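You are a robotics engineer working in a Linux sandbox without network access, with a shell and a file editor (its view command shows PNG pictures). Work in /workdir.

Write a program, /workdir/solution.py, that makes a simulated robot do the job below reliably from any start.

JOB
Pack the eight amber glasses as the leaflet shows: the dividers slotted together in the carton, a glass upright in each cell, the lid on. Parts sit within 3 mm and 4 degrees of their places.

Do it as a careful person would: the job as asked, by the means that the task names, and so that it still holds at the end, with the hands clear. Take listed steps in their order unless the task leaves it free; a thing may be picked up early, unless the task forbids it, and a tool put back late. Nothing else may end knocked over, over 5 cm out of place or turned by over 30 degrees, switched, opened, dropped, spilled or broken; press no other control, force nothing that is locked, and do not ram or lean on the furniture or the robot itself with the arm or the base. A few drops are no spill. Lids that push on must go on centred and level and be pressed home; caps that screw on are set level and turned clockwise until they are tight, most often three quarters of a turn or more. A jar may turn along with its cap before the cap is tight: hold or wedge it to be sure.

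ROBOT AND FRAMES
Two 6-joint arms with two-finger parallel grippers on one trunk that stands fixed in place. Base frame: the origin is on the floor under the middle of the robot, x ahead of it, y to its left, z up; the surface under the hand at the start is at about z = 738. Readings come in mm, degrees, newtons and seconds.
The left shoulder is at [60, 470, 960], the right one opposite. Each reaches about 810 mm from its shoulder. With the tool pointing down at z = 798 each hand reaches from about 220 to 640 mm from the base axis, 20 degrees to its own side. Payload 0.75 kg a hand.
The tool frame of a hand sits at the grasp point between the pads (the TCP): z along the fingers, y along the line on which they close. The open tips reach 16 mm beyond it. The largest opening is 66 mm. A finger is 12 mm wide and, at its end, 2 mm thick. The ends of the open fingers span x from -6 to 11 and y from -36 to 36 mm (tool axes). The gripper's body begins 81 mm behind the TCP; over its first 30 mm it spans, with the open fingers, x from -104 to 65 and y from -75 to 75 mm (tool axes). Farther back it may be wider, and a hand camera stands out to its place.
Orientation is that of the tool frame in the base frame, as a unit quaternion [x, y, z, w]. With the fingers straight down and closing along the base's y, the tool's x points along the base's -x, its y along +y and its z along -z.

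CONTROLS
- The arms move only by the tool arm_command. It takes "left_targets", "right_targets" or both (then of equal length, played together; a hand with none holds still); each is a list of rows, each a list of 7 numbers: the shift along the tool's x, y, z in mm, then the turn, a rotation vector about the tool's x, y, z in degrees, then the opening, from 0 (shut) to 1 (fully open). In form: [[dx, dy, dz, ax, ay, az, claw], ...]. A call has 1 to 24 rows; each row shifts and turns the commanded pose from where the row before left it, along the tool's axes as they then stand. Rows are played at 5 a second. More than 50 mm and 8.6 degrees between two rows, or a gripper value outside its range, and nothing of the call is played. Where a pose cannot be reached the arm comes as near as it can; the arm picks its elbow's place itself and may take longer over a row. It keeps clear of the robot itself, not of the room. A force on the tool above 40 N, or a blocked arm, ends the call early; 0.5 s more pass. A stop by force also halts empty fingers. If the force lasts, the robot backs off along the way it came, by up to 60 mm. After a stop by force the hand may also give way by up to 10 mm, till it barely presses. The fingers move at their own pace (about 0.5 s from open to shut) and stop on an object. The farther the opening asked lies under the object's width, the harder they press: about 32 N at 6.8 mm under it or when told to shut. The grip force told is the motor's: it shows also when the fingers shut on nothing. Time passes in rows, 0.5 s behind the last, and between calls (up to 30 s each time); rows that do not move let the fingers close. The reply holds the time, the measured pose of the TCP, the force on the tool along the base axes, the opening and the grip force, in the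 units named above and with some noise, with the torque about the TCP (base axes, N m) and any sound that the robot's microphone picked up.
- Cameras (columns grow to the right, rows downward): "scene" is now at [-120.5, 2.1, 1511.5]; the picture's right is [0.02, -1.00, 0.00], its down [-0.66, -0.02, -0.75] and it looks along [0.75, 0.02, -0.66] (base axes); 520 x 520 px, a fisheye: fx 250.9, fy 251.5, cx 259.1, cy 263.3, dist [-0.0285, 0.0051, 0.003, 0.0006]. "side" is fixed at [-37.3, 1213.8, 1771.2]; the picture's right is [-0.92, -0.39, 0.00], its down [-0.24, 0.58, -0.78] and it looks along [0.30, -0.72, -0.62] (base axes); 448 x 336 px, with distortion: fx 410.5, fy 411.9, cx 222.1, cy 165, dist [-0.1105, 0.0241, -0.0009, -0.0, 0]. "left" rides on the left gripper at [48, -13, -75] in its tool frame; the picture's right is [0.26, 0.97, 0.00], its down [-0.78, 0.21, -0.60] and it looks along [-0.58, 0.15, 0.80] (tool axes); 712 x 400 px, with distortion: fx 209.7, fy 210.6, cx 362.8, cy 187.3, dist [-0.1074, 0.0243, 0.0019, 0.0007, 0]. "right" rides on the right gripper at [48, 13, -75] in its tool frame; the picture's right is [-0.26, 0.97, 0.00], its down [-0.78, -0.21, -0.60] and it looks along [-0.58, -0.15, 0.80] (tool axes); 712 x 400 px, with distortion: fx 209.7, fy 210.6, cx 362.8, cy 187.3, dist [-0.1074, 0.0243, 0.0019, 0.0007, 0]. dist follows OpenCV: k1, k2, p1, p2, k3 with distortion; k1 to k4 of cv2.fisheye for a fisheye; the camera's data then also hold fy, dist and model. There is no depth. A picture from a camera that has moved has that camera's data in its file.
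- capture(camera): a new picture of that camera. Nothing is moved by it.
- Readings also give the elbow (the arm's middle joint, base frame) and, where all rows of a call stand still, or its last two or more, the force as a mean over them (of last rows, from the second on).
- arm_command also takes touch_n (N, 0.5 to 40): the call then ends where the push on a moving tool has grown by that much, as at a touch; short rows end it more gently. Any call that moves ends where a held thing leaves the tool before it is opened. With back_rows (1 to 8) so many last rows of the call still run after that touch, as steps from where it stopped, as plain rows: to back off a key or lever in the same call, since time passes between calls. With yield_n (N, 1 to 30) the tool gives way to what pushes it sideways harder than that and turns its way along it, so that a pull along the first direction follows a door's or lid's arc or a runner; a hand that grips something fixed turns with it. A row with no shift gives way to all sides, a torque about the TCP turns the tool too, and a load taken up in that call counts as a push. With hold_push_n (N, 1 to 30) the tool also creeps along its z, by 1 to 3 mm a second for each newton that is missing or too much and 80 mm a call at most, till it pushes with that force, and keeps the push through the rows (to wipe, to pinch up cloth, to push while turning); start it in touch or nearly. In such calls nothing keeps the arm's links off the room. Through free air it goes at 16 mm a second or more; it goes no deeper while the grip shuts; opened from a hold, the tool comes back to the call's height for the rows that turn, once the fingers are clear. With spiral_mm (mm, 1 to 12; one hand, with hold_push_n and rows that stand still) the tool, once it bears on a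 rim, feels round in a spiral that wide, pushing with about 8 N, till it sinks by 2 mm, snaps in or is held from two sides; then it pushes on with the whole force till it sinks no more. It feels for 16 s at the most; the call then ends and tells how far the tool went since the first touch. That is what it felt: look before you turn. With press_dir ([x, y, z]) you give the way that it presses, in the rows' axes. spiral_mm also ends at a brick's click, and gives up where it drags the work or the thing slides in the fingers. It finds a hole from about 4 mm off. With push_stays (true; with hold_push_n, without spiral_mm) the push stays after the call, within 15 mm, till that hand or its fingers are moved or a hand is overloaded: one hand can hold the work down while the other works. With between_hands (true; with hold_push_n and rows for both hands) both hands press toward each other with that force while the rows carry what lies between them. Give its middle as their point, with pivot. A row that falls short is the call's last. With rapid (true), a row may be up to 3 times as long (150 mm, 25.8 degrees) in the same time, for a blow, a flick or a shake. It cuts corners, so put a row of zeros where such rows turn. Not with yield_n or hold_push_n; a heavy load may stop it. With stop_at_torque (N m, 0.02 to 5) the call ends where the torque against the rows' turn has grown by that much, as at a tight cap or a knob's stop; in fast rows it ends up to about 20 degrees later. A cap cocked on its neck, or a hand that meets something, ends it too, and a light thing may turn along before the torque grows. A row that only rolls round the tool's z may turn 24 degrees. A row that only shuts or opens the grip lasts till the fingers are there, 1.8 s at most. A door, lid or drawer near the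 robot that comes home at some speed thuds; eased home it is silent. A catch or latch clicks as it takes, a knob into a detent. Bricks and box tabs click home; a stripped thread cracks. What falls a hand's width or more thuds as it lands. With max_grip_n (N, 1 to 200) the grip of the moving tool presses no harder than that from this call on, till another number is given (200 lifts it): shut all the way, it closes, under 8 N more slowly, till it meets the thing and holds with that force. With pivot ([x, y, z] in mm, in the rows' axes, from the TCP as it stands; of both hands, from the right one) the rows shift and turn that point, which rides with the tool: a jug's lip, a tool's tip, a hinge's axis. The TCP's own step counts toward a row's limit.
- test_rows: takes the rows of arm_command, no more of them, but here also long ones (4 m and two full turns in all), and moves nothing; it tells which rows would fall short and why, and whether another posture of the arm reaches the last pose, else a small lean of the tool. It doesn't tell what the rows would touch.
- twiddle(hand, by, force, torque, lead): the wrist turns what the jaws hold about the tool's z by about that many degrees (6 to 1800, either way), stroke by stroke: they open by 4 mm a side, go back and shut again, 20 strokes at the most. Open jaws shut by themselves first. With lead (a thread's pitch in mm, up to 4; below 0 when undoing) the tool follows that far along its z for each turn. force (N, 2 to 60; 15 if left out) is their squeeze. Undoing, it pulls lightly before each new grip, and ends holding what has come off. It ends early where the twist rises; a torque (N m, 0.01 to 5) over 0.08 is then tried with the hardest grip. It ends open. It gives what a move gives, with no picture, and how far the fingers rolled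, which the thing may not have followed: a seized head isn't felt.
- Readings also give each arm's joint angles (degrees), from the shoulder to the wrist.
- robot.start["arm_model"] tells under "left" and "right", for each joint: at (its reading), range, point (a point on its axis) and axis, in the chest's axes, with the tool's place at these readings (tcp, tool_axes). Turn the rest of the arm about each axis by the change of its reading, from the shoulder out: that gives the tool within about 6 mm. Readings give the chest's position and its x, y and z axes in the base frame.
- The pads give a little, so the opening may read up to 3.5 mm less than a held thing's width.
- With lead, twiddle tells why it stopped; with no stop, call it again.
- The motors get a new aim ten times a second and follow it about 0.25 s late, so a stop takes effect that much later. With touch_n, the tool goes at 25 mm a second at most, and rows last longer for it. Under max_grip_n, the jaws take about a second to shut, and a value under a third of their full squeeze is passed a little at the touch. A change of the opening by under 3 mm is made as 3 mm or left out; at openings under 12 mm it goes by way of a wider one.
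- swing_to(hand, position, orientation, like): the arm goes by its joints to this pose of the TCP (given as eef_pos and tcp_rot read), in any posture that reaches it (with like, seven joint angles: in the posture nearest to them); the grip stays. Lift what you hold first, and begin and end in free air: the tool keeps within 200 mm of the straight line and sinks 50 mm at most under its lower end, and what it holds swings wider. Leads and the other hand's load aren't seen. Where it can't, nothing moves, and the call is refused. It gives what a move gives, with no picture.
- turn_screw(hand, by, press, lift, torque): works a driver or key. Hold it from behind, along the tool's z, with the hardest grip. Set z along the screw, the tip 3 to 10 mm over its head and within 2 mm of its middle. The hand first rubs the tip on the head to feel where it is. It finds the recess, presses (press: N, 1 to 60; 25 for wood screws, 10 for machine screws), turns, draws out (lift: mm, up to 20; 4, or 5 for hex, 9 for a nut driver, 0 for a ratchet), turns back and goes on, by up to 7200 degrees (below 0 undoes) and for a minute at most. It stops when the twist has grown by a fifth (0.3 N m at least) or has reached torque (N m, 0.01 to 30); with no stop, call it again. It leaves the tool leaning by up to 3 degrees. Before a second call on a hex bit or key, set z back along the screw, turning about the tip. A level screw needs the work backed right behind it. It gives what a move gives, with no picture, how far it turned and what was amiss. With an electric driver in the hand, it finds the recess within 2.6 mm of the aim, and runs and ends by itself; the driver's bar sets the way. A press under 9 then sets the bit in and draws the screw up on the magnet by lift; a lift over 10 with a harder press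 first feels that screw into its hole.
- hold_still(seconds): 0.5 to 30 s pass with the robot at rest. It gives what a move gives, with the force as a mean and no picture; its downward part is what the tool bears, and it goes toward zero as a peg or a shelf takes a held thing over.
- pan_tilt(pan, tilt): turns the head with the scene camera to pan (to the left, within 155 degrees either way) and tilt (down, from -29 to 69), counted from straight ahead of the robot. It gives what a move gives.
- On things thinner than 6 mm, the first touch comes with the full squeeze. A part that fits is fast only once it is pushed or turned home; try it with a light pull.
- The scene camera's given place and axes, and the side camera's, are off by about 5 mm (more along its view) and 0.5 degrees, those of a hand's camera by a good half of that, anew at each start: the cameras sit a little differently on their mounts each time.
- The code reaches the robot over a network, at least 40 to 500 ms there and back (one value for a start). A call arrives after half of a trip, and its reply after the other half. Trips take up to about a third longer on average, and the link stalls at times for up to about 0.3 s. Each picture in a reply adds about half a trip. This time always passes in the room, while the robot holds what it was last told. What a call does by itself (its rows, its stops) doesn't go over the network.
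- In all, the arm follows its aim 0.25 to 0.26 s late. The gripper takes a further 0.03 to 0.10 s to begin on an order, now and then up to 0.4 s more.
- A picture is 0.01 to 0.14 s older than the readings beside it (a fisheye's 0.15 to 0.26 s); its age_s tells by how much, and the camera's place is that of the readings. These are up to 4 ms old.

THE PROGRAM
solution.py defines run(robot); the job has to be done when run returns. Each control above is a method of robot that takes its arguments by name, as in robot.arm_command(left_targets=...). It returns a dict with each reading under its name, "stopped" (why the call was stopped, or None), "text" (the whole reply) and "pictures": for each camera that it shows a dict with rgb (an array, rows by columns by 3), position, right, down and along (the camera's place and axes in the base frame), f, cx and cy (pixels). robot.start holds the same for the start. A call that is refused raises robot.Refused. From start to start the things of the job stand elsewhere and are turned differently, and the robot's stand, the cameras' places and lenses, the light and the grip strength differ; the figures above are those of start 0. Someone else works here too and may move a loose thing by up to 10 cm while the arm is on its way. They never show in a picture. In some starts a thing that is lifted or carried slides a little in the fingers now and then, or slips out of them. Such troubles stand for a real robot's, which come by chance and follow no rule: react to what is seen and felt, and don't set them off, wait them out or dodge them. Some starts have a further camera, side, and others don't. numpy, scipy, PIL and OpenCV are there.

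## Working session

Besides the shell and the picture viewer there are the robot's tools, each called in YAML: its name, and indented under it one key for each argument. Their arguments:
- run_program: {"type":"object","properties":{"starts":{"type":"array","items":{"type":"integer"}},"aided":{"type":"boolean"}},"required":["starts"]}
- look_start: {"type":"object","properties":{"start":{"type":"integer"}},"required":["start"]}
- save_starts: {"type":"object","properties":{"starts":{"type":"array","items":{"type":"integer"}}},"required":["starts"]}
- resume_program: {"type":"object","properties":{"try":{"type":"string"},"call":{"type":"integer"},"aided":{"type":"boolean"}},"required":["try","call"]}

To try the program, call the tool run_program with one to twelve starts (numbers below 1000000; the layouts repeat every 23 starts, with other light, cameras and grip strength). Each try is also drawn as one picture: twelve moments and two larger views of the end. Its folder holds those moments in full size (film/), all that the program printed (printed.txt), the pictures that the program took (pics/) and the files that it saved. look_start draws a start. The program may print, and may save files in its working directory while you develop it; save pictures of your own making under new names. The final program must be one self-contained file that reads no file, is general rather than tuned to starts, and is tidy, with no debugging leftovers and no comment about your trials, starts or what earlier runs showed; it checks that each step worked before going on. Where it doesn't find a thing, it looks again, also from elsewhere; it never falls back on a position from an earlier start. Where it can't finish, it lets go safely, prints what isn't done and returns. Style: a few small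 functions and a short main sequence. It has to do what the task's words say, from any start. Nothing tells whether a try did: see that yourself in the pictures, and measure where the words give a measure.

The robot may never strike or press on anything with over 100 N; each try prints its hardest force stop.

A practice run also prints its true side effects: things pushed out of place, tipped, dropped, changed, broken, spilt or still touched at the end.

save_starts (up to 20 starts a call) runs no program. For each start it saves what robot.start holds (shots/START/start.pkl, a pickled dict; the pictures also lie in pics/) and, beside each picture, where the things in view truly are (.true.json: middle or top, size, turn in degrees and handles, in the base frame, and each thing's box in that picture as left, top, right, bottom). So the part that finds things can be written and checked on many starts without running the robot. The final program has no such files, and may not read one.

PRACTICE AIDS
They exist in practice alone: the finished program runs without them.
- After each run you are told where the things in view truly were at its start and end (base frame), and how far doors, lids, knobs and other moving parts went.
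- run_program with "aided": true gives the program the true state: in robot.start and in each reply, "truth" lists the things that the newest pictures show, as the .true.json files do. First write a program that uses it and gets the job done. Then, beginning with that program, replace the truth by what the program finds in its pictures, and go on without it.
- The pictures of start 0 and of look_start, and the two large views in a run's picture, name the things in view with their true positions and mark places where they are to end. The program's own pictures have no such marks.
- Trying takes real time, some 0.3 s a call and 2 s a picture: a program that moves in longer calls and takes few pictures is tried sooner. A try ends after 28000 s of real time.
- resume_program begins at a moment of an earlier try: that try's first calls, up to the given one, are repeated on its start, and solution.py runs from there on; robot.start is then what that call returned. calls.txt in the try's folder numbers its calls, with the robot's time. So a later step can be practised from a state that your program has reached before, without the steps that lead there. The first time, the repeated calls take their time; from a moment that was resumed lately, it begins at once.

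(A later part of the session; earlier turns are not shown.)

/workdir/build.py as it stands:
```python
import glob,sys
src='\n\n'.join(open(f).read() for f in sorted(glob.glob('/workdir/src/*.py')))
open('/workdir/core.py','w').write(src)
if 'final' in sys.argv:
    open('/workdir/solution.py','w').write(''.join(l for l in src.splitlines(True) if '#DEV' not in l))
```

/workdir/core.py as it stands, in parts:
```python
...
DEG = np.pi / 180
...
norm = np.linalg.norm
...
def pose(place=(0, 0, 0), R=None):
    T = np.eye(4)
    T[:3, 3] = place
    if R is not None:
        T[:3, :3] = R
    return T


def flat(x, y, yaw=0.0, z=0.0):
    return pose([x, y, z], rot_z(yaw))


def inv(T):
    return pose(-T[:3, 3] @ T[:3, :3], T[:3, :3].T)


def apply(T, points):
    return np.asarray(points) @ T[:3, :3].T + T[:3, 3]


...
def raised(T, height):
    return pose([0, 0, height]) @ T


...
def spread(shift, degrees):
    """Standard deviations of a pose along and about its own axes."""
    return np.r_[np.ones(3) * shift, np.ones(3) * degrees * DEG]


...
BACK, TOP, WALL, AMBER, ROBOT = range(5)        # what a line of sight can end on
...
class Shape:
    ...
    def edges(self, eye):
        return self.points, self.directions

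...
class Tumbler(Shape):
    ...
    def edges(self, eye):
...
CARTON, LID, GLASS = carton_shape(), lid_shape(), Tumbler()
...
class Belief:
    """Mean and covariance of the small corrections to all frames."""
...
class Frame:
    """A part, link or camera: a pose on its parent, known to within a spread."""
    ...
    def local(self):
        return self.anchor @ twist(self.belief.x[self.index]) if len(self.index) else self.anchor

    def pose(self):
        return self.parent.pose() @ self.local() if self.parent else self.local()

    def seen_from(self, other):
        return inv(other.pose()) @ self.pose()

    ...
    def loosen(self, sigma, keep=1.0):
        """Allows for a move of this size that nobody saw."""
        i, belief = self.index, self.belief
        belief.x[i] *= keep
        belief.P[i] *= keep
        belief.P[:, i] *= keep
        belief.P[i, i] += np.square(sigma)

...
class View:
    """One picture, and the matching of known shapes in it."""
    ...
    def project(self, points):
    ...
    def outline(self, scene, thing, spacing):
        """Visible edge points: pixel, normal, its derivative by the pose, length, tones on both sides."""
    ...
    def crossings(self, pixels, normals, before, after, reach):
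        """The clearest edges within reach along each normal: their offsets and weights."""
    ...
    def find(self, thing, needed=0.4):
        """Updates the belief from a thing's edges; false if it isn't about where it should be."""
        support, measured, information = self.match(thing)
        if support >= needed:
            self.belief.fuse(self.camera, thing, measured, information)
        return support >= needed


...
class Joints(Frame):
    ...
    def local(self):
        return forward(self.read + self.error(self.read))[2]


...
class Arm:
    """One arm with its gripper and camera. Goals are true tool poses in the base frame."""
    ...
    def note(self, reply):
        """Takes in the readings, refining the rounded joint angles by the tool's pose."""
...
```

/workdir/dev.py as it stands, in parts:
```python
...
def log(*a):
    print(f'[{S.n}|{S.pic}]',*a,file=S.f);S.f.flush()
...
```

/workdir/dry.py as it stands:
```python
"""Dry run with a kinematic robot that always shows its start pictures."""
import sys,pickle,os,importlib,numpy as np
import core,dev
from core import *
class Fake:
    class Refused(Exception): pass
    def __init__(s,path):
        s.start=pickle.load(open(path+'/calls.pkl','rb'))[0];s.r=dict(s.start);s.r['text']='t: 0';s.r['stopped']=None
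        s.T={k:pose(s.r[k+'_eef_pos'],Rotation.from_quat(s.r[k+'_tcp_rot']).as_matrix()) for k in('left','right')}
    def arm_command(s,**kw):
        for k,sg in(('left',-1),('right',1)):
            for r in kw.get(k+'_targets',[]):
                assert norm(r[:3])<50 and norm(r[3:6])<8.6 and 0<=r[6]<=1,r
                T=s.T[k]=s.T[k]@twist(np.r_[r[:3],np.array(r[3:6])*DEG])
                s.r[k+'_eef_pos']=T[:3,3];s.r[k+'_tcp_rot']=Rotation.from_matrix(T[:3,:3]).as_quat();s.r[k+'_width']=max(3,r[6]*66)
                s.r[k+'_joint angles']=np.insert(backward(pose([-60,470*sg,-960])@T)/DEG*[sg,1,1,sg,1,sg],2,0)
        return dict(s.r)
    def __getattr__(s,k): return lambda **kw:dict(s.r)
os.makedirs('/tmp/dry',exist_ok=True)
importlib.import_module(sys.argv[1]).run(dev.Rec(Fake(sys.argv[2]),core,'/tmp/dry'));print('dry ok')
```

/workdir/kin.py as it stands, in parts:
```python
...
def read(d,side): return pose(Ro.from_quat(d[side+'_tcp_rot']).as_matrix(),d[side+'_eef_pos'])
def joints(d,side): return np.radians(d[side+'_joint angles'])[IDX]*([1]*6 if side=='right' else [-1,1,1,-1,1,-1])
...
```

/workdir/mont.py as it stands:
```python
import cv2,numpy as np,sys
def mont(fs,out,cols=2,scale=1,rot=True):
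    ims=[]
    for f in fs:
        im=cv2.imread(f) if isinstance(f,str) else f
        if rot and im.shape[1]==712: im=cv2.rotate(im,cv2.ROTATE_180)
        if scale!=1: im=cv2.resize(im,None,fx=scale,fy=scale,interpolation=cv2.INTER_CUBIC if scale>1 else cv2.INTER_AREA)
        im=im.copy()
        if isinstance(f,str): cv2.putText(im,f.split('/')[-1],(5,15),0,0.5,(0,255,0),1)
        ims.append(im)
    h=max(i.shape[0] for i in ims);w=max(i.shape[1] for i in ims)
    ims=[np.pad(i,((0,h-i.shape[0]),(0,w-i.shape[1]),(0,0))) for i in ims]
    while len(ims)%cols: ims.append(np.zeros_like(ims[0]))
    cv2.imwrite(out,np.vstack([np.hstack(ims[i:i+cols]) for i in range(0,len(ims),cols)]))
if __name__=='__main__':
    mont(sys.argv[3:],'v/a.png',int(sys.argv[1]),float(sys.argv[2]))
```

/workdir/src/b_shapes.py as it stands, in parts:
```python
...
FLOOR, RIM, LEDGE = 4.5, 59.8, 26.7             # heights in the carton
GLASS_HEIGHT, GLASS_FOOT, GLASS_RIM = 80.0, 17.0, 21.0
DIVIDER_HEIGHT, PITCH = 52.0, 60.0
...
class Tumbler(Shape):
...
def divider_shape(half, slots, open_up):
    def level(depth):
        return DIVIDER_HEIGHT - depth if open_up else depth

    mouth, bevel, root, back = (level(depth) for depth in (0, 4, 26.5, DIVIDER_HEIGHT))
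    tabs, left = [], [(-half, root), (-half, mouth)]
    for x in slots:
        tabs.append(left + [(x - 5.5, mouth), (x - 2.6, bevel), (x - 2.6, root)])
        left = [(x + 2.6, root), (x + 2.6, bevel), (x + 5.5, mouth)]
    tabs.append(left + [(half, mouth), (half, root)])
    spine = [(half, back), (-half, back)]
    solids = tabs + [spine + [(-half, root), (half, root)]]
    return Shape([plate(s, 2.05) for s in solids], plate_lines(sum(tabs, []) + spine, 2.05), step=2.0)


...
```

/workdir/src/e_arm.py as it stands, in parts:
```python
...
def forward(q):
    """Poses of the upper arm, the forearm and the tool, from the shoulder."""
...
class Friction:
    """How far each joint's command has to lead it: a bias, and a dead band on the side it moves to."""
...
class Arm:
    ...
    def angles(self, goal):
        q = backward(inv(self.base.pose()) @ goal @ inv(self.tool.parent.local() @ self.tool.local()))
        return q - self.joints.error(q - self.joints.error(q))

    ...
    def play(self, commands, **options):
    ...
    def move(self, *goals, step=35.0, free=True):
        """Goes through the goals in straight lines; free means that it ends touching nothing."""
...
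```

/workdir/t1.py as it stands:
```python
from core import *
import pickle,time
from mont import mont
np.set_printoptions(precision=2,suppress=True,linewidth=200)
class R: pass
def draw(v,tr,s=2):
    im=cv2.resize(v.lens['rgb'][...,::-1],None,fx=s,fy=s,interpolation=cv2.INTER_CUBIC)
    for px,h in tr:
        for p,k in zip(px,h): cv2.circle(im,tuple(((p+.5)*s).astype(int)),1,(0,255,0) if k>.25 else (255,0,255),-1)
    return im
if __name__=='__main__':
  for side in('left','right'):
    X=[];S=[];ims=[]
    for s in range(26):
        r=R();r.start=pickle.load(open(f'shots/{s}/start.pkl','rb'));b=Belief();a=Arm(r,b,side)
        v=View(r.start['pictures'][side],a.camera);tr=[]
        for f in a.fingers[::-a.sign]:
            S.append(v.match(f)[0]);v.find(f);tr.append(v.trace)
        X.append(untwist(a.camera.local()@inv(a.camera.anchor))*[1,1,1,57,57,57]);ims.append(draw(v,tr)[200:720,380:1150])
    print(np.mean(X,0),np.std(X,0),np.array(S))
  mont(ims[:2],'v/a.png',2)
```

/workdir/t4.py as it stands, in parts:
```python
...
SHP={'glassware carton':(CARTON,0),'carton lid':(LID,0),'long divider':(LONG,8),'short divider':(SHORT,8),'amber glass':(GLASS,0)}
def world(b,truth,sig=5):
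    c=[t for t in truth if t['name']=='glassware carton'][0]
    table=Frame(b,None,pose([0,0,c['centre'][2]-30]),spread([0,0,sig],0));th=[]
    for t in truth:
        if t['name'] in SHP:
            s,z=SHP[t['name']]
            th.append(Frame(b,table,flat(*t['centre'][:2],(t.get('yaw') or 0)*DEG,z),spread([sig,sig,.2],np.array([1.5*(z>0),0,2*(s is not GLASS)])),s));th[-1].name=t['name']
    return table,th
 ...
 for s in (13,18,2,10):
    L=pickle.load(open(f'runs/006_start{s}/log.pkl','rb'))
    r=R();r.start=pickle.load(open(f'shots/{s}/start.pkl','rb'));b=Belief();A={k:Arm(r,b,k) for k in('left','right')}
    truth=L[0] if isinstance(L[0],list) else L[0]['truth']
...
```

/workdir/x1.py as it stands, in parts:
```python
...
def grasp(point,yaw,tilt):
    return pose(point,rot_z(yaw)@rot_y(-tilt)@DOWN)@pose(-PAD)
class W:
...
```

View /workdir/v/a.png

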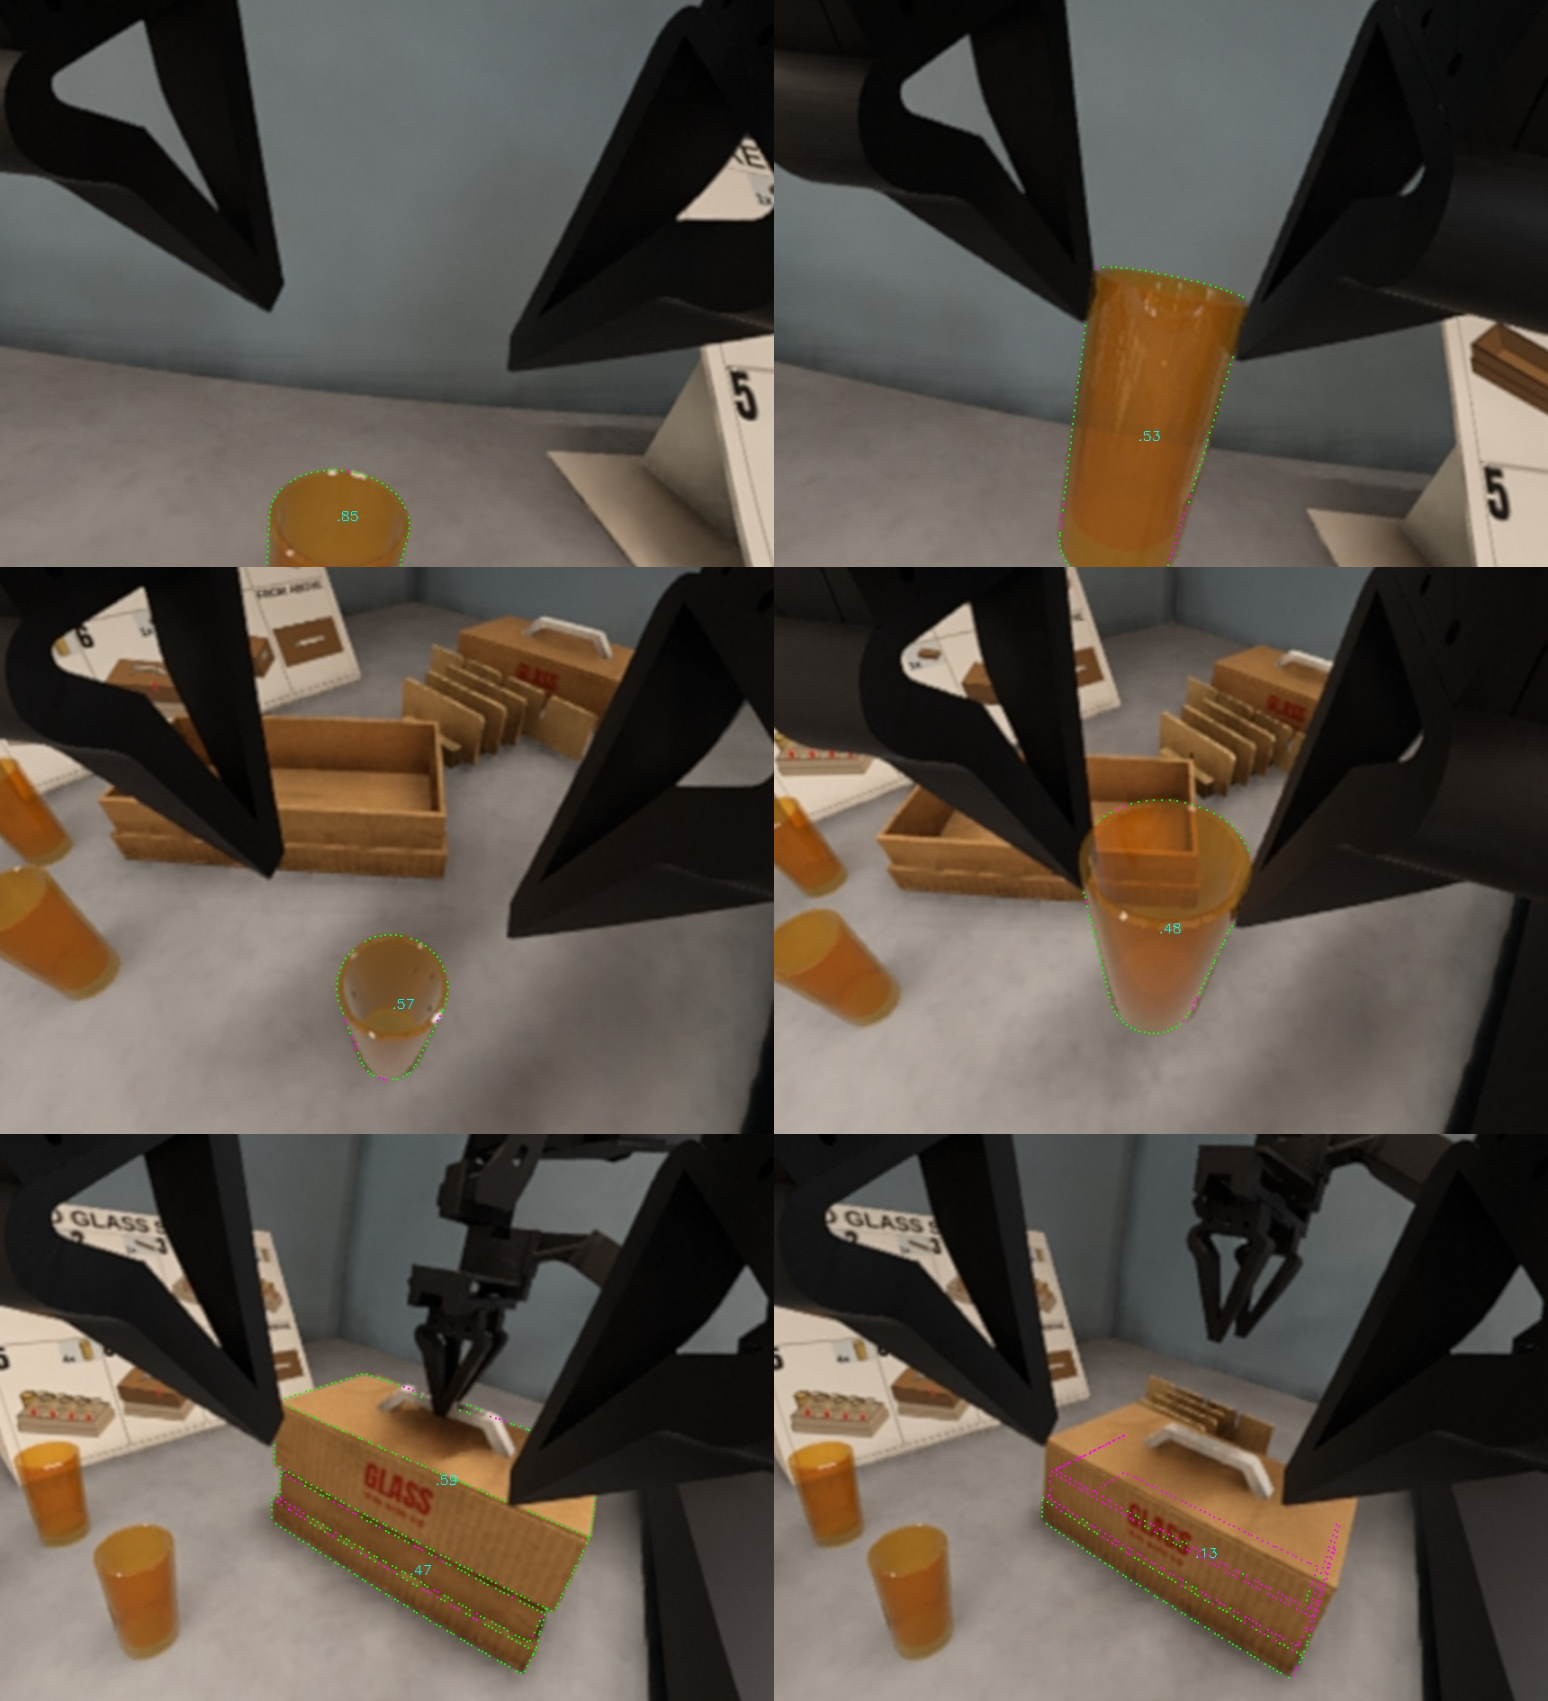

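```bash
cd /workdir && export OPENBLAS_NUM_THREADS=1 && cat > t5.py <<'E'
from t4 import *
OUT={}
for s in (13,18,2,10):
    L=pickle.load(open(f'runs/006_start{s}/log.pkl','rb'))
    r=R();r.start=pickle.load(open(f'shots/{s}/start.pkl','rb'));b=Belief();A={k:Arm(r,b,k) for k in('left','right')}
    truth=L[0] if isinstance(L[0],list) else L[0]['truth']
    table,th=world(b,truth)
    for p in range(2):
      C=[]
      for i,e in enumerate(L):
        if i==0 or e['kind']!='pic' or e['side'] not in A: continue
        a=A[e['side']]
        for k in A.values(): k.note(e['rep'])
        a.tool.loosen(spread(.5,.12)*.8,.6);v=View(e['pic'],a.camera)
        n=sum(v.find(t,.35) for t in sorted(th,key=lambda t:-t.shape.radius) if t.shape is not GLASS)
        C.append((i,n,a.camera.seen_from(table)))
    OUT[s]=C,[(t.name,t.local()) for t in th]
pickle.dump(OUT,open('f5.pkl','wb'))
E
time python3 t5.py
cat > t6.py <<'E'
from t4 import *
import core
from scipy.optimize import least_squares
OUT=pickle.load(open('f5.pkl','rb'));g=np.array([19,22.,80])
for s,(C,th) in OUT.items():
    L=pickle.load(open(f'runs/006_start{s}/log.pkl','rb'))
    r=R();r.start=pickle.load(open(f'shots/{s}/start.pkl','rb'));b=Belief();A={k:Arm(r,b,k) for k in('left','right')}
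    F=[Frame(b,None,T,(),SHP[n][0]) for n,T in th];G=[f for f in F if f.shape is GLASS]
    for it in range(4):
        core.GLASS_FOOT,core.GLASS_RIM,core.GLASS_HEIGHT=g;rows=[];rhs=[];Z=[]
        for i,n,cam in C:
            e=L[i];a=A[e['side']];a.note(e['rep']);v=View(e['pic'],a.camera)
            sc={f:inv(cam)@f.anchor for f in F};sc.update({f:f.seen_from(a.camera) for f in a.fingers})
            for k,f in enumerate(G):
                if norm(sc[f][:3,3])>380: continue
                px,nn,J,ln,be,af=v.outline(sc,f,3)
                if len(px)<10: continue
                o,w=v.crossings(px,nn,be,af,5 if it<2 else 2);eye=inv(sc[f])[:3,3]
                loc=GLASS.edges(eye)[0];allpx=v.project(apply(sc[f],loc));loc=loc[np.argmin(norm(px[:,None]-allpx,axis=2),1)]
                rad=(J[:,:2]*loc[:,:2]).sum(1)/norm(loc[:,:2],axis=1);t=loc[:,2]/g[2]
                M=np.zeros((len(px),19));M[:,0]=rad*(1-t);M[:,1]=rad*t;M[:,2]=J[:,2]*t;M[:,3+2*k:5+2*k]=J[:,:2]
                ok=(w[:,0]>.6)&((be==BACK)|(af==BACK));rows.append(M[ok]);rhs.append(o[ok,0]);Z.append(np.c_[t,rad][ok])
        M=np.vstack(rows);y=np.concatenate(rhs);x=least_squares(lambda x:np.r_[M@x-y,x*.01],np.zeros(19),loss='cauchy',f_scale=.6).x
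        g=g+x[:3]
        for k,f in enumerate(G): f.anchor=f.anchor@flat(*x[3+2*k:5+2*k])
    Z=np.vstack(Z);e=(y-M@x)/Z[:,1]
    print(s,g,len(y),np.median(abs(M@x-y)),np.array([np.median(e[abs(Z[:,0]-t)<.045]) for t in np.arange(.05,1,.1)]))
E
python3 t6.py
cat > t7.py <<'E'
from t4 import *
OUT=pickle.load(open('f5.pkl','rb'));res={'long divider':[],'short divider':[]}
for s,(C,th) in OUT.items():
    L=pickle.load(open(f'runs/006_start{s}/log.pkl','rb'))
    for nm,half in(('long divider',125),('short divider',65)):
        T=max([T for n,T in th if n==nm],key=lambda T:T[1,3]);sg=-1 if half>100 else 1
        for i,n,cam in C:
            eye=(inv(T)@cam)[:3,3]-[0,0,26];q=sg*eye[1]/norm(eye)**2
            if q<=0: continue
            v=View(L[i]['pic'],Frame(Belief(),None,pose()));X,Zz=np.meshgrid(np.arange(-half,half,1/6),np.arange(60,-5,-1/6))
            P=apply(inv(cam)@T,np.stack([X,X*0+2.05*sg,Zz],-1));px=v.project(P)
            if px.min()<0 or px[...,1].max()>400 or px[...,0].max()>712 or P[...,2].min()<20: continue
            im=cv2.remap(v.lens['rgb'],px.astype('f'),None,cv2.INTER_CUBIC)[...,::-1].copy()
            if (im.sum(-1)<90).mean()>.15: continue
            im=(255*(im/255)**.7).astype('u1')
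            for p in SHP[nm][0].points: im[int((60-p[2])*6):,int((p[0]+half)*6):][:2,:2]=(0,255,0)
            res[nm].append((q,im))
for k in res: res[k]=[i for q,i in sorted(res[k],key=lambda r:-r[0])]
mont(res['short divider'][:4],'v/b.png',2);mont(res['long divider'][:2],'v/c.png',1);b,c=cv2.imread('v/b.png'),cv2.imread('v/c.png');cv2.imwrite('v/a.png',np.vstack([b[:,30:1530],c]))
E
python3 t7.py
```

```text
13 [17.84 21.59 80.73] 3567 0.3841966329078707 [ 0.48  0.29  0.15  0.16  0.07  0.06 -0.03 -0.09 -0.2  -0.18]
18 [18.34 21.7  80.1 ] 1199 0.23201398225540573 [ 0.24 -0.03  0.05  0.05 -0.01 -0.05  0.   -0.   -0.07 -0.08]
2 [17.62 21.52 80.93] 2436 0.3703352544394287 [ 0.42  0.21  0.08  0.07  0.05  0.04 -0.07 -0.18 -0.21 -0.14]
10 [18.28 21.61 80.79] 2755 0.42485395436951306 [ 0.39  0.26  0.13  0.05  0.09 -0.03 -0.04 -0.14 -0.14 -0.06]
real	2m23.454s
user	2m23.010s
sys	0m0.260s
```

View /workdir/v/a.png

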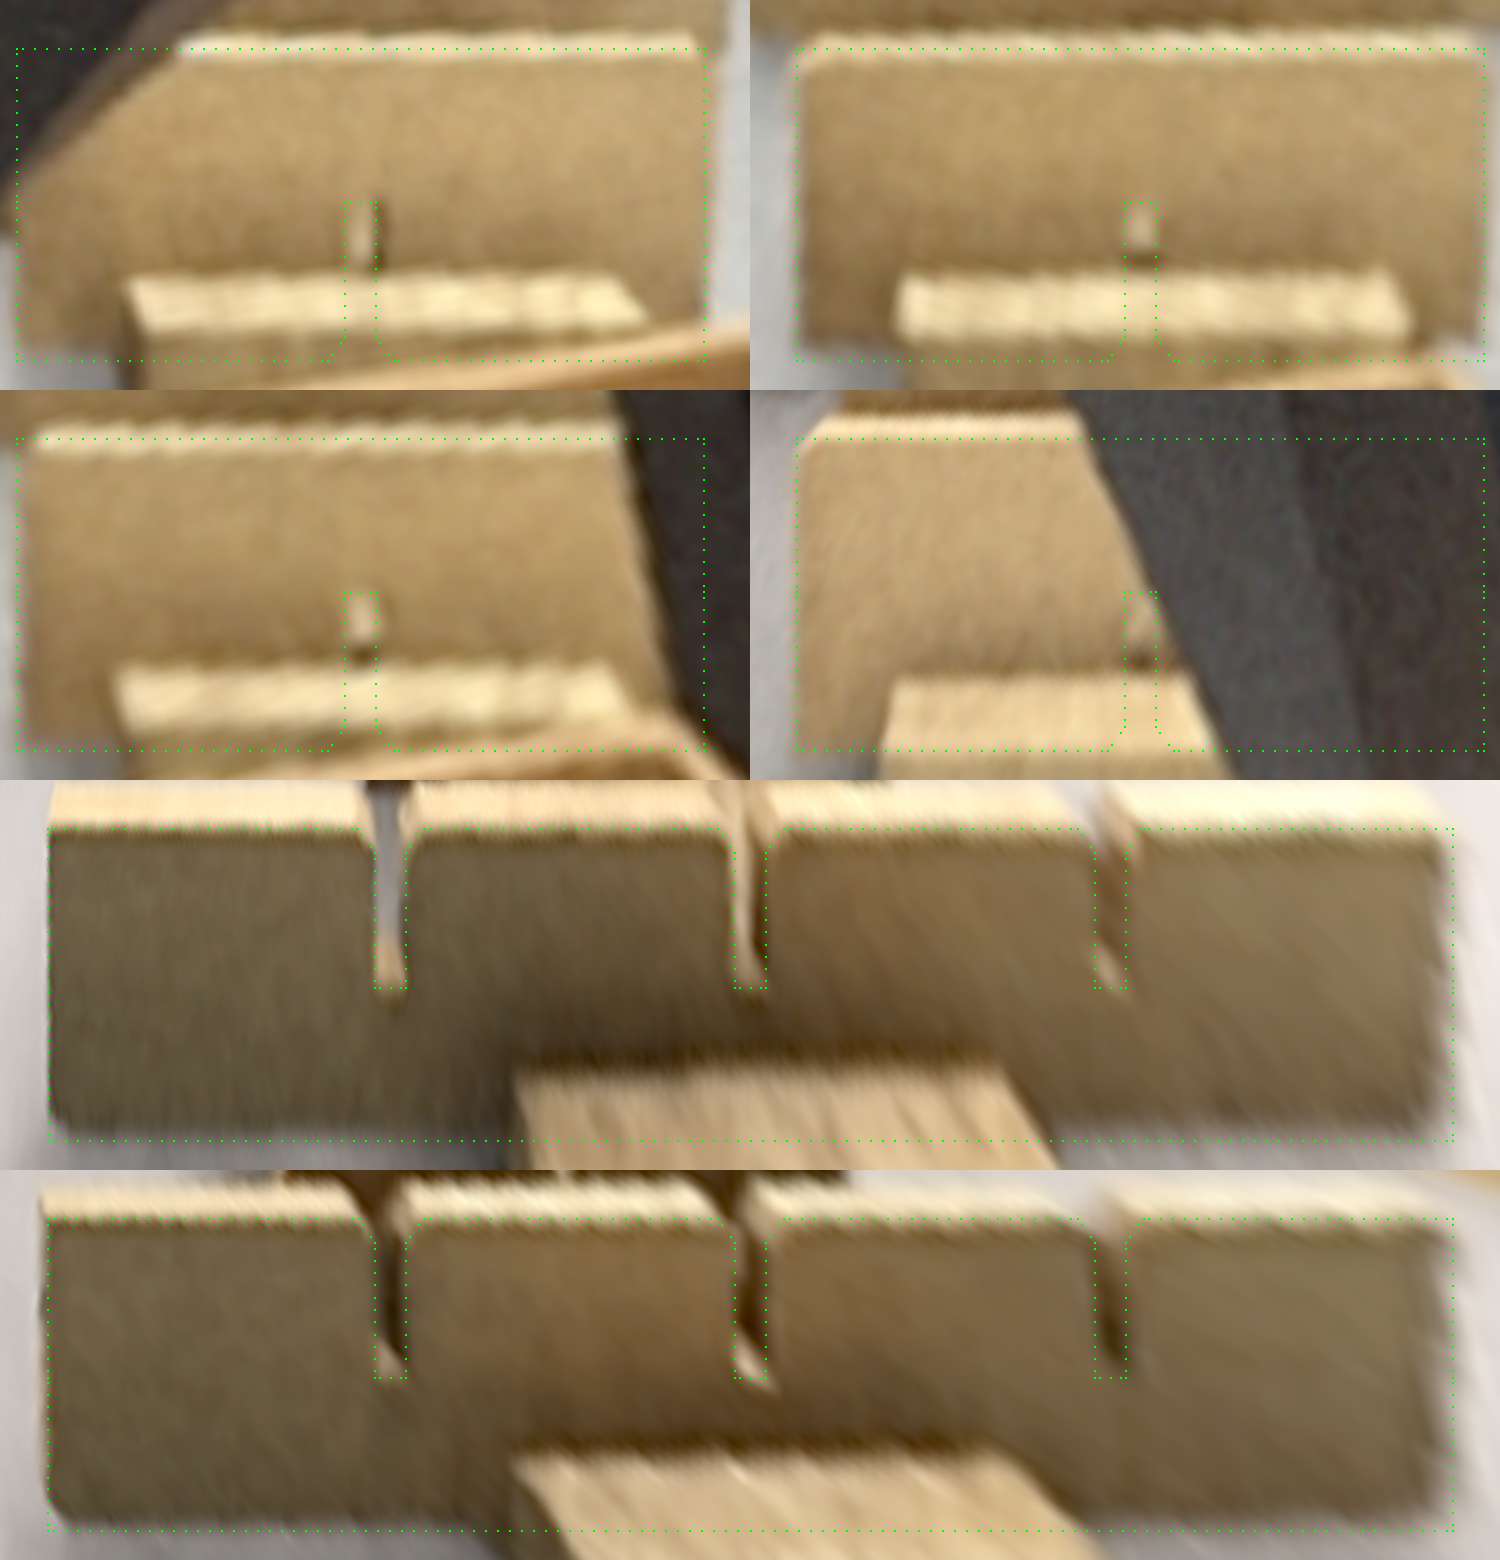

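View /workdir/runs/011_start0/film.png

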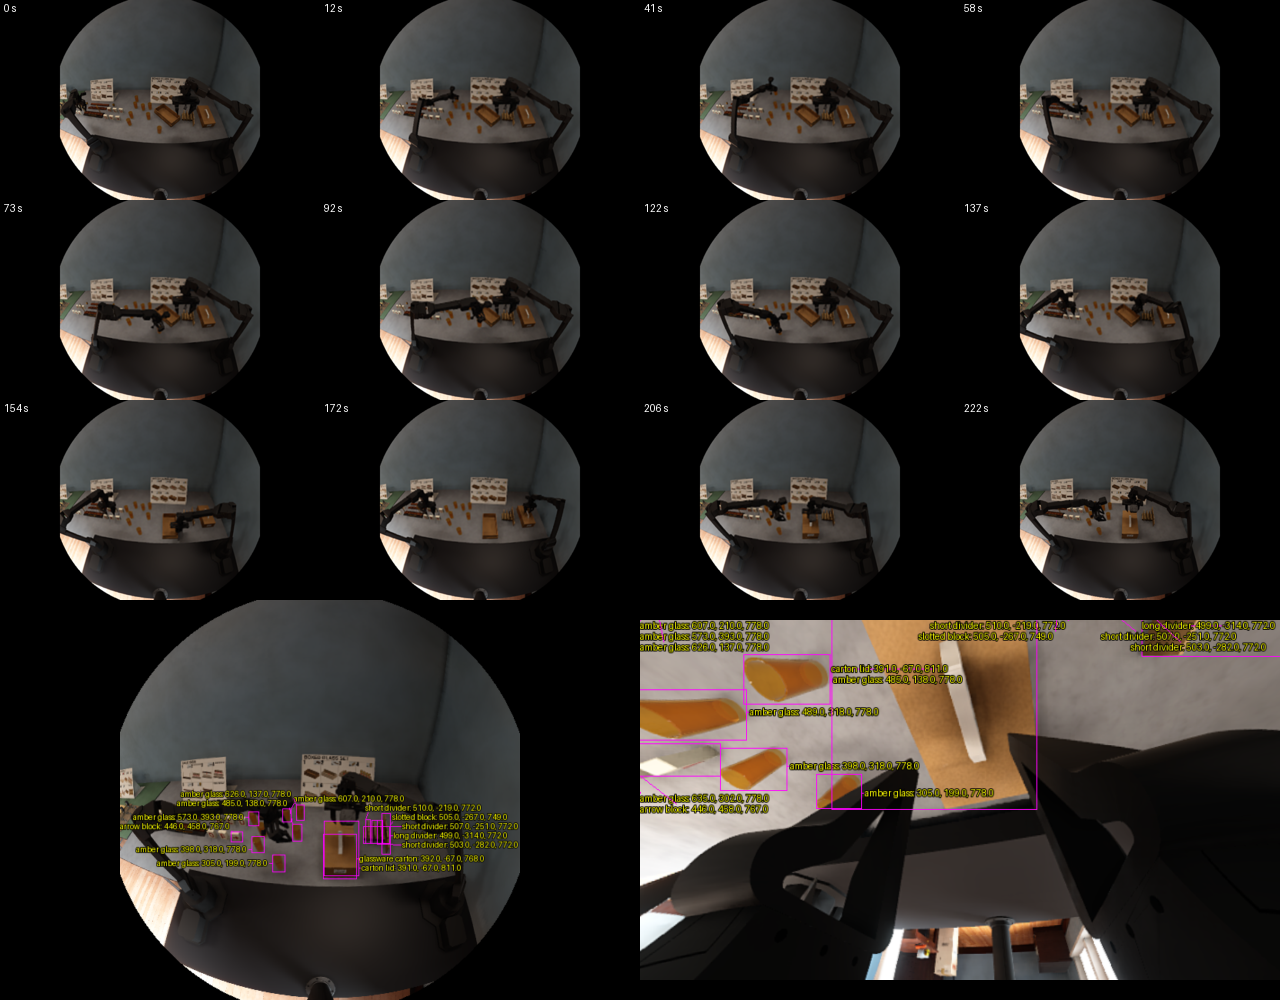

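```bash
cd /workdir && cat shots/0/pics/000_scene.true.json | python3 -c "
import json,sys
d=json.load(sys.stdin)
seen=set()
for t in (d if isinstance(d,list) else d['things']):
    if t['name'] not in seen: seen.add(t['name']);print(t)
"; ls runs/011_start0 runs/011_start0/film
```

```text
{'name': 'glassware carton', 'centre': [524.0, -47.0, 768.0], 'size': [255.0, 135.0, 60.0], 'yaw': 43.0, 'tilt': 0, 'foot_top_z': [738.0, 798.0], 'box': [244, 269, 314, 332]}
{'name': 'long divider', 'centre': [499.0, -314.0, 772.0], 'size': [234.0, 4.0, 52.0], 'yaw': -7.0, 'tilt': 0, 'foot_top_z': [746.0, 798.0], 'box': [340, 290, 351, 330]}
{'name': 'short divider', 'centre': [510.0, -219.0, 772.0], 'size': [115.0, 4.0, 52.0], 'yaw': -7.0, 'tilt': 0, 'foot_top_z': [746.0, 798.0], 'box': [319, 285, 325, 316]}
{'name': 'amber glass', 'centre': [485.0, 138.0, 778.0], 'size': [43.0, 41.0, 80.0], 'yaw': 116.0, 'tilt': 0, 'foot_top_z': [738.0, 818.0], 'box': [224, 291, 236, 313]}
{'name': 'carton lid', 'centre': [499.0, -464.0, 783.0], 'size': [255.0, 135.0, 90.0], 'yaw': -178.0, 'tilt': 0, 'foot_top_z': [738.0, 828.0], 'box': [352, 274, 407, 335]}
{'name': 'letter o block', 'centre': [449.0, 618.0, 767.0], 'size': [48.0, 20.0, 58.0], 'yaw': -93.0, 'tilt': 0, 'foot_top_z': [738.0, 796.0], 'box': [112, 297, 127, 311]}
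{'name': 'letter f block', 'centre': [447.0, 538.0, 767.0], 'size': [48.0, 20.0, 58.0], 'yaw': -94.0, 'tilt': 0, 'foot_top_z': [738.0, 796.0], 'box': [127, 299, 143, 313]}
runs/011_start0:
calls.pkl
calls.txt
dbg
film
film.png
log.txt
pics
printed.txt
solution.py

runs/011_start0/film:
00_0s.png
01_12s.png
02_41s.png
03_58s.png
04_73s.png
05_92s.png
06_122s.png
07_137s.png
08_154s.png
09_172s.png
10_206s.png
11_222s.png
```

```bash
cd /workdir && export OPENBLAS_NUM_THREADS=1 && python3 - <<'E'
s=open('src/b_shapes.py').read()
s=s.replace("80.0, 17.0, 21.0","80.3, 18.3, 21.5")
s=s.replace("""    mouth, bevel, root, back = (level(depth) for depth in (0, 4, 26.5, DIVIDER_HEIGHT))""","""    mouth, bevel, root, corner, back = (level(depth) for depth in (0, 3.5, 26.5, 49, DIVIDER_HEIGHT))""")
s=s.replace("spine = [(half, back), (-half, back)]","spine = [(half, corner), (half - 3, back), (3 - half, back), (-half, corner)]")
open('src/b_shapes.py','w').write(s)
E
python3 build.py
cat > x3.py <<'E'
from x1 import *
import pickle
def run(robot):
    w=W(robot);a=w.R;rng=np.random.default_rng(1);D=[]
    cmd=lambda q:pose(a.shoulder)@forward(q)[2]
    for k in range(2):
        G=grasp([[400,-90,900],[480,-150,880]][k],[0,90*DEG][k],[0,20*DEG][k]);a.move(G);q=a.angles(G)
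        way=np.sign(q-a.angles(raised(G,10))+1e-9)
        for size,n in ((1.5,1),(1.5,4),(.7,1),(.7,3),(3,2)):
            E=[]
            for i in range(8):
                t=q+rng.normal(size=6)*.1*DEG;b=t-way*(size*DEG+2*Friction().terms[:,1])
                a.play([cmd(b)]*2+[cmd(b+(t-b)*(j+1)/n) for j in range(n)]+[cmd(t)]*2)
                E.append(np.r_[(a.joints.read-t)*way/DEG,a.reading[:3,3]-cmd(t)[:3,3]])
            with np.printoptions(precision=2): log(k,size,n,np.mean(E,0)[:6],np.std(E,0))
        for inc in (.05,.15):
            E=[]
            for i in range(12):
                t=t+way*inc*DEG;a.play([cmd(t)]*2);E.append((a.joints.read-t)*way/DEG)
            log(inc);log((np.array(E).T*100).round().astype(int))
E
echo x3 > which; python3 dry.py x3 runs/009_start2
```

```text
dry ok
```

run_program:
  starts: [3,30]
  aided: true

```text
start 3: the program ran to its end; ended at 224 s after 130 calls; force stops 0; side effects: none; picture: runs/012_start3/film.png
truly, at the start (base frame, mm): glassware carton middle [500.0, -50.0, 761.0], turned -96.0 degrees; long divider middle [502.0, -376.0, 765.0], turned -3.0 degrees; short divider middle [507.0, -280.0, 765.0], turned -3.0 degrees; short divider middle [505.0, -312.0, 765.0], turned -3.0 degrees; short divider middle [504.0, -344.0, 765.0], turned -3.0 degrees; amber glass middle [614.0, -43.0, 771.0], turned 88.0 degrees; amber glass middle [540.0, 186.0, 771.0], turned 125.0 degrees; amber glass middle [663.0, 25.0, 771.0], turned 81.0 degrees; amber glass middle [664.0, 142.0, 771.0], turned -92.0 degrees; amber glass middle [673.0, -170.0, 771.0], turned 138.0 degrees; amber glass middle [424.0, 369.0, 771.0], turned -74.0 degrees; amber glass middle [372.0, -109.0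, 771.0], turned 108.0 degrees; amber glass middle [566.0, 293.0, 771.0], turned 29.0 degrees; carton lid middle [539.0, -564.0, 776.0], turned -82.0 degrees; slotted block middle [505.0, -328.0, 742.0], turned -3.0 degrees; arrow block middle [508.0, 413.0, 760.0], turned -92.0 degrees
truly, at the end (base frame, mm): glassware carton middle [500.0, -50.0, 761.0], turned -96.0 degrees; long divider middle [502.0, -376.0, 765.0], turned -3.0 degrees; short divider middle [507.0, -280.0, 765.0], turned -3.0 degrees; short divider middle [505.0, -312.0, 765.0], turned -3.0 degrees; short divider middle [504.0, -344.0, 765.0], turned -3.0 degrees; amber glass middle [614.0, -43.0, 771.0], turned 88.0 degrees; amber glass middle [540.0, 186.0, 771.0], turned 125.0 degrees; amber glass middle [663.0, 25.0, 771.0], turned 81.0 degrees; amber glass middle [664.0, 142.0, 771.0], turned -92.0 degrees; amber glass middle [673.0, -170.0, 771.0], turned 138.0 degrees; amber glass middle [424.0, 369.0, 771.0], turned -74.0 degrees; amber glass middle [372.0, -109.0, 771.0], turned 108.0 degrees; amber glass middle [566.0, 293.0, 771.0], turned 29.0 degrees; carton lid middle [539.0, -564.0, 776.0], turned -82.0 degrees; slotted block middle [505.0, -328.0, 742.0], turned -3.0 degrees; leaflet middle [855.0, -222.0, 864.0], turned -104.0 degrees

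start 30: the program ran to its end; ended at 202 s after 130 calls; force stops 0; side effects: none; picture: runs/012_start30/film.png
truly, at the start (base frame, mm): glassware carton middle [380.0, -138.0, 776.0], turned 101.0 degrees; long divider middle [603.0, -229.0, 780.0], turned 33.0 degrees; short divider middle [552.0, -148.0, 780.0], turned 33.0 degrees; short divider middle [569.0, -175.0, 780.0], turned 33.0 degrees; short divider middle [586.0, -202.0, 780.0], turned 33.0 degrees; amber glass middle [512.0, 309.0, 786.0], turned -158.0 degrees; amber glass middle [493.0, 157.0, 786.0], turned 71.0 degrees; amber glass middle [535.0, 235.0, 786.0], turned 83.0 degrees; amber glass middle [275.0, 217.0, 786.0], turned 149.0 degrees; amber glass middle [577.0, 164.0, 786.0], turned -90.0 degrees; amber glass middle [442.0, 62.0, 786.0], turned -59.0 degrees; amber glass middle [675.0, 250.0, 786.0], turned 81.0 degrees; amber glass middle [559.0, -8.0, 786.0], turned -5.0 degrees; carton lid middle [476.0, -450.0, 791.0], turned 9.0 degrees; slotted block middle [577.0, -188.0, 757.0], turned 33.0 degrees
truly, at the end (base frame, mm): glassware carton middle [380.0, -138.0, 776.0], turned 101.0 degrees; long divider middle [603.0, -229.0, 780.0], turned 33.0 degrees; short divider middle [552.0, -148.0, 780.0], turned 33.0 degrees; short divider middle [569.0, -175.0, 780.0], turned 33.0 degrees; short divider middle [586.0, -202.0, 780.0], turned 33.0 degrees; amber glass middle [512.0, 309.0, 786.0], turned -158.0 degrees; amber glass middle [493.0, 157.0, 786.0], turned 71.0 degrees; amber glass middle [535.0, 235.0, 786.0], turned 83.0 degrees; amber glass middle [275.0, 217.0, 786.0], turned 149.0 degrees; amber glass middle [577.0, 164.0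, 786.0], turned -90.0 degrees; amber glass middle [442.0, 62.0, 786.0], turned -59.0 degrees; amber glass middle [675.0, 250.0, 786.0], turned 81.0 degrees; amber glass middle [559.0, -8.0, 786.0], turned -5.0 degrees; carton lid middle [476.0, -450.0, 791.0], turned 9.0 degrees; slotted block middle [577.0, -188.0, 757.0], turned 33.0 degrees; leaflet middle [829.0, -1.0, 879.0], turned -80.0 degrees
```

```bash
cd /workdir && cat runs/012_start*/log.txt | tr -s ' '
```

```text
[9|0] 0 1.5 1 [ 0.09 -0.21 -0.45 -0.31 -0.21 -0.04] [0.15 0.27 0.43 0.1 0.27 0.15 1.12 1.06 0.61]
[17|0] 0 1.5 4 [-0.06 -0.3 -0.51 -0.2 -0.37 -0.05] [0.09 0.22 0.34 0.16 0.18 0.12 0.59 0.84 0.98]
[25|0] 0 0.7 1 [-0.06 -0.22 -0.76 -0.22 -0.55 -0.04] [0.16 0.33 0.61 0.11 0.32 0.26 1.54 1.13 0.67]
[33|0] 0 0.7 3 [-0.09 -0.3 -0.49 -0.16 -0.31 -0.04] [0.08 0.15 0.26 0.05 0.13 0.14 0.7 0.74 0.53]
[41|0] 0 3 2 [ 0.02 0.02 -1.22 -0.18 -0.84 -0.06] [0.14 0.24 0.49 0.12 0.38 0.14 0.88 1. 0.85]
[53|0] 0.05
[53|0] [[ 0 -3 -8 -13 -17 -18 -12 -15 -16 -9 -15 -7]
 [-28 -14 -3 -8 -8 -11 -12 -10 5 4 -9 9]
 [-79 -78 -67 -72 -59 -68 -75 -81 -83 -91 -76 -70]
 [-14 -19 -10 -15 -15 -20 -21 -17 -26 -31 -31 -26]
 [-54 -47 -33 -38 -29 -35 -35 -42 -47 -51 -48 -40]
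 [-11 7 12 7 2 -9 -3 -8 3 10 -3 4]]
[65|0] 0.15
[65|0] [[ -11 -6 -17 -9 -7 8 1 -3 -2 4 -12 0]
 [ 0 -11 -3 -21 -2 -2 18 12 1 0 -12 -19]
 [ -83 -60 -80 -77 -103 -108 -128 -110 -102 -116 -98 -89]
 [ -45 -19 -20 -39 -44 -45 -44 -49 -59 -64 -55 -56]
 [ -62 -42 -52 -55 -80 -63 -84 -78 -66 -80 -75 -70]
 [ 12 13 11 13 15 28 20 19 20 20 -6 10]]
[74|0] 1 1.5 1 [ 0.03 -0.16 -0.85 -0.2 -0.61 -0.42] [0.12 0.25 0.37 0.12 0.15 0.34 1.14 1.14 0.91]
[82|0] 1 1.5 4 [-0.06 -0.18 -0.86 -0.21 -0.63 -0.44] [0.09 0.14 0.26 0.17 0.2 0.23 0.65 0.56 0.7 ]
[90|0] 1 0.7 1 [-0.03 -0.17 -0.71 -0.16 -0.54 -0.28] [0.08 0.13 0.2 0.1 0.2 0.19 0.67 0.75 1.6 ]
[98|0] 1 0.7 3 [-0.05 -0.3 -0.61 -0.23 -0.37 -0.28] [0.11 0.16 0.25 0.1 0.22 0.1 0.9 0.64 0.78]
[106|0] 1 3 2 [ 0.09 -0.31 -0.73 -0.23 -0.67 -0.41] [0.15 0.23 0.38 0.14 0.25 0.24 0.96 1.17 0.98]
[118|0] 0.05
[118|0] [[ 14 6 2 2 -6 -13 -18 -21 -11 1 -4 -10]
 [-30 -37 -43 -42 -15 -14 -18 -19 -23 -28 -33 -17]
 [-77 -67 -56 -58 -52 -60 -64 -74 -64 -51 -56 -62]
 [-27 -30 -33 -38 -17 -13 -17 -24 -30 -39 -44 -32]
 [-62 -55 -40 -37 -32 -42 -46 -55 -43 -20 -25 -31]
 [-46 -45 -49 -53 -15 -12 -16 -26 -35 -45 -50 -47]]
[130|0] 0.15
[130|0] [[ -13 -5 -4 -6 -12 -1 -5 -1 -16 -18 -17 -13]
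 [ -1 -4 12 15 -9 -10 12 6 2 -7 2 -9]
 [ -70 -86 -60 -79 -76 -65 -80 -105 -83 -71 -63 -76]
 [ -25 -33 -37 -57 -34 -48 -45 -64 1 -7 -12 -17]
 [ -39 -52 -52 -73 -65 -22 -29 -53 -39 -19 -16 -38]
 [ -37 -55 -53 -70 -34 -63 -47 -67 -3 -21 -15 -21]]
[9|0] 0 1.5 1 [ 0.05 -0.32 -0.43 -0.33 -0.32 -0.3 ] [0.08 0.11 0.28 0.13 0.21 0.08 0.44 0.7 0.88]
[17|0] 0 1.5 4 [-0.03 -0.36 -0.33 -0.32 -0.22 -0.23] [0.06 0.13 0.24 0.1 0.23 0.1 0.27 0.49 0.59]
[25|0] 0 0.7 1 [-0. -0.47 -0.26 -0.15 -0.19 -0.27] [0.08 0.11 0.21 0.13 0.17 0.18 0.41 0.58 0.49]
[33|0] 0 0.7 3 [-0.08 -0.29 -0.42 -0.3 -0.2 -0.21] [0.04 0.12 0.17 0.08 0.17 0.11 0.21 0.34 0.57]
[41|0] 0 3 2 [ 0.1 -0.14 -0.68 -0.12 -0.35 -0.08] [0.07 0.16 0.23 0.1 0.11 0.13 0.6 0.71 0.68]
[53|0] 0.05
[53|0] [[ 11 10 6 -4 -9 1 -4 -9 2 -8 -13 -8]
 [-17 -8 -18 -26 -26 -30 -25 -29 -21 -24 -29 13]
 [-70 -80 -76 -55 -55 -33 -33 -37 -36 -34 -39 -57]
 [-10 -19 -24 -29 -34 -39 -35 -40 -44 -49 -54 -11]
 [-42 -52 -40 -18 -17 -6 -1 -5 -8 -5 -10 -58]
 [ 5 4 0 -9 -15 -5 -10 -15 -15 -19 -24 -13]]
[65|0] 0.15
[65|0] [[ -3 -18 -10 -5 -21 -15 1 -12 -10 -7 -3 -13]
 [-12 -26 -8 -34 -6 -25 -21 17 -4 -20 -19 -15]
 [-54 -54 -76 -40 -62 -66 -83 -82 -88 -76 -79 -88]
 [ -5 -16 -34 -49 -16 -27 -45 -12 -23 -38 -42 -10]
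 [-30 -24 -35 -10 -42 -40 -60 -62 -64 -40 -44 -58]
 [-11 -27 -24 -19 -29 -51 9 1 -19 -27 23 13]]
[74|0] 1 1.5 1 [ 0.02 -0.33 -0.57 -0.05 -0.5 -0.08] [0.08 0.19 0.32 0.14 0.23 0.27 0.69 0.47 0.52]
[82|0] 1 1.5 4 [-0.11 -0.28 -0.65 -0.17 -0.59 -0.2 ] [0.05 0.09 0.18 0.1 0.12 0.15 0.29 0.41 0.46]
[90|0] 1 0.7 1 [ 0. -0.14 -0.7 -0.04 -0.48 -0.07] [0.05 0.14 0.29 0.07 0.27 0.17 0.67 0.42 0.77]
[98|0] 1 0.7 3 [-0.11 -0.23 -0.58 0.13 -0.36 0.03] [0.06 0.05 0.12 0.11 0.07 0.16 0.46 0.39 0.51]
[106|0] 1 3 2 [ 0.06 -0.34 -0.3 0. -0.25 -0.11] [0.07 0.12 0.19 0.16 0.13 0.18 0.7 0.53 1.25]
[118|0] 0.05
[118|0] [[ 0 -3 -8 -8 -10 -16 -5 -10 -9 -7 -9 -8]
 [-34 -33 -37 -23 -31 -26 -25 -30 -16 -24 -27 -28]
 [-52 -53 -57 -66 -63 -60 -67 -72 -77 -77 -58 -69]
 [ -2 -7 -11 -15 -11 -4 -10 -15 -18 -26 -25 -31]
 [-26 -24 -28 -42 -30 -33 -39 -44 -51 -42 -32 -41]
 [-14 -27 -32 -33 -33 -8 -12 -17 -26 -24 -33 -34]]
[130|0] 0.15
[130|0] [[ -8 6 -7 -5 -10 -8 -1 -11 -11 -9 -3 -10]
 [-18 -38 -22 -21 -11 -20 -33 -16 -24 -28 -24 -25]
 [-83 -36 -48 -57 -67 -73 -48 -44 -53 -58 -60 -47]
 [-30 -17 -12 -25 -30 -42 -48 -4 -21 -35 -42 8]
 [-53 -22 -39 -27 -36 -51 -17 -15 -26 -29 -28 -14]
 [-18 -19 -19 -29 -15 -37 -53 18 -6 -19 -37 38]]
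```

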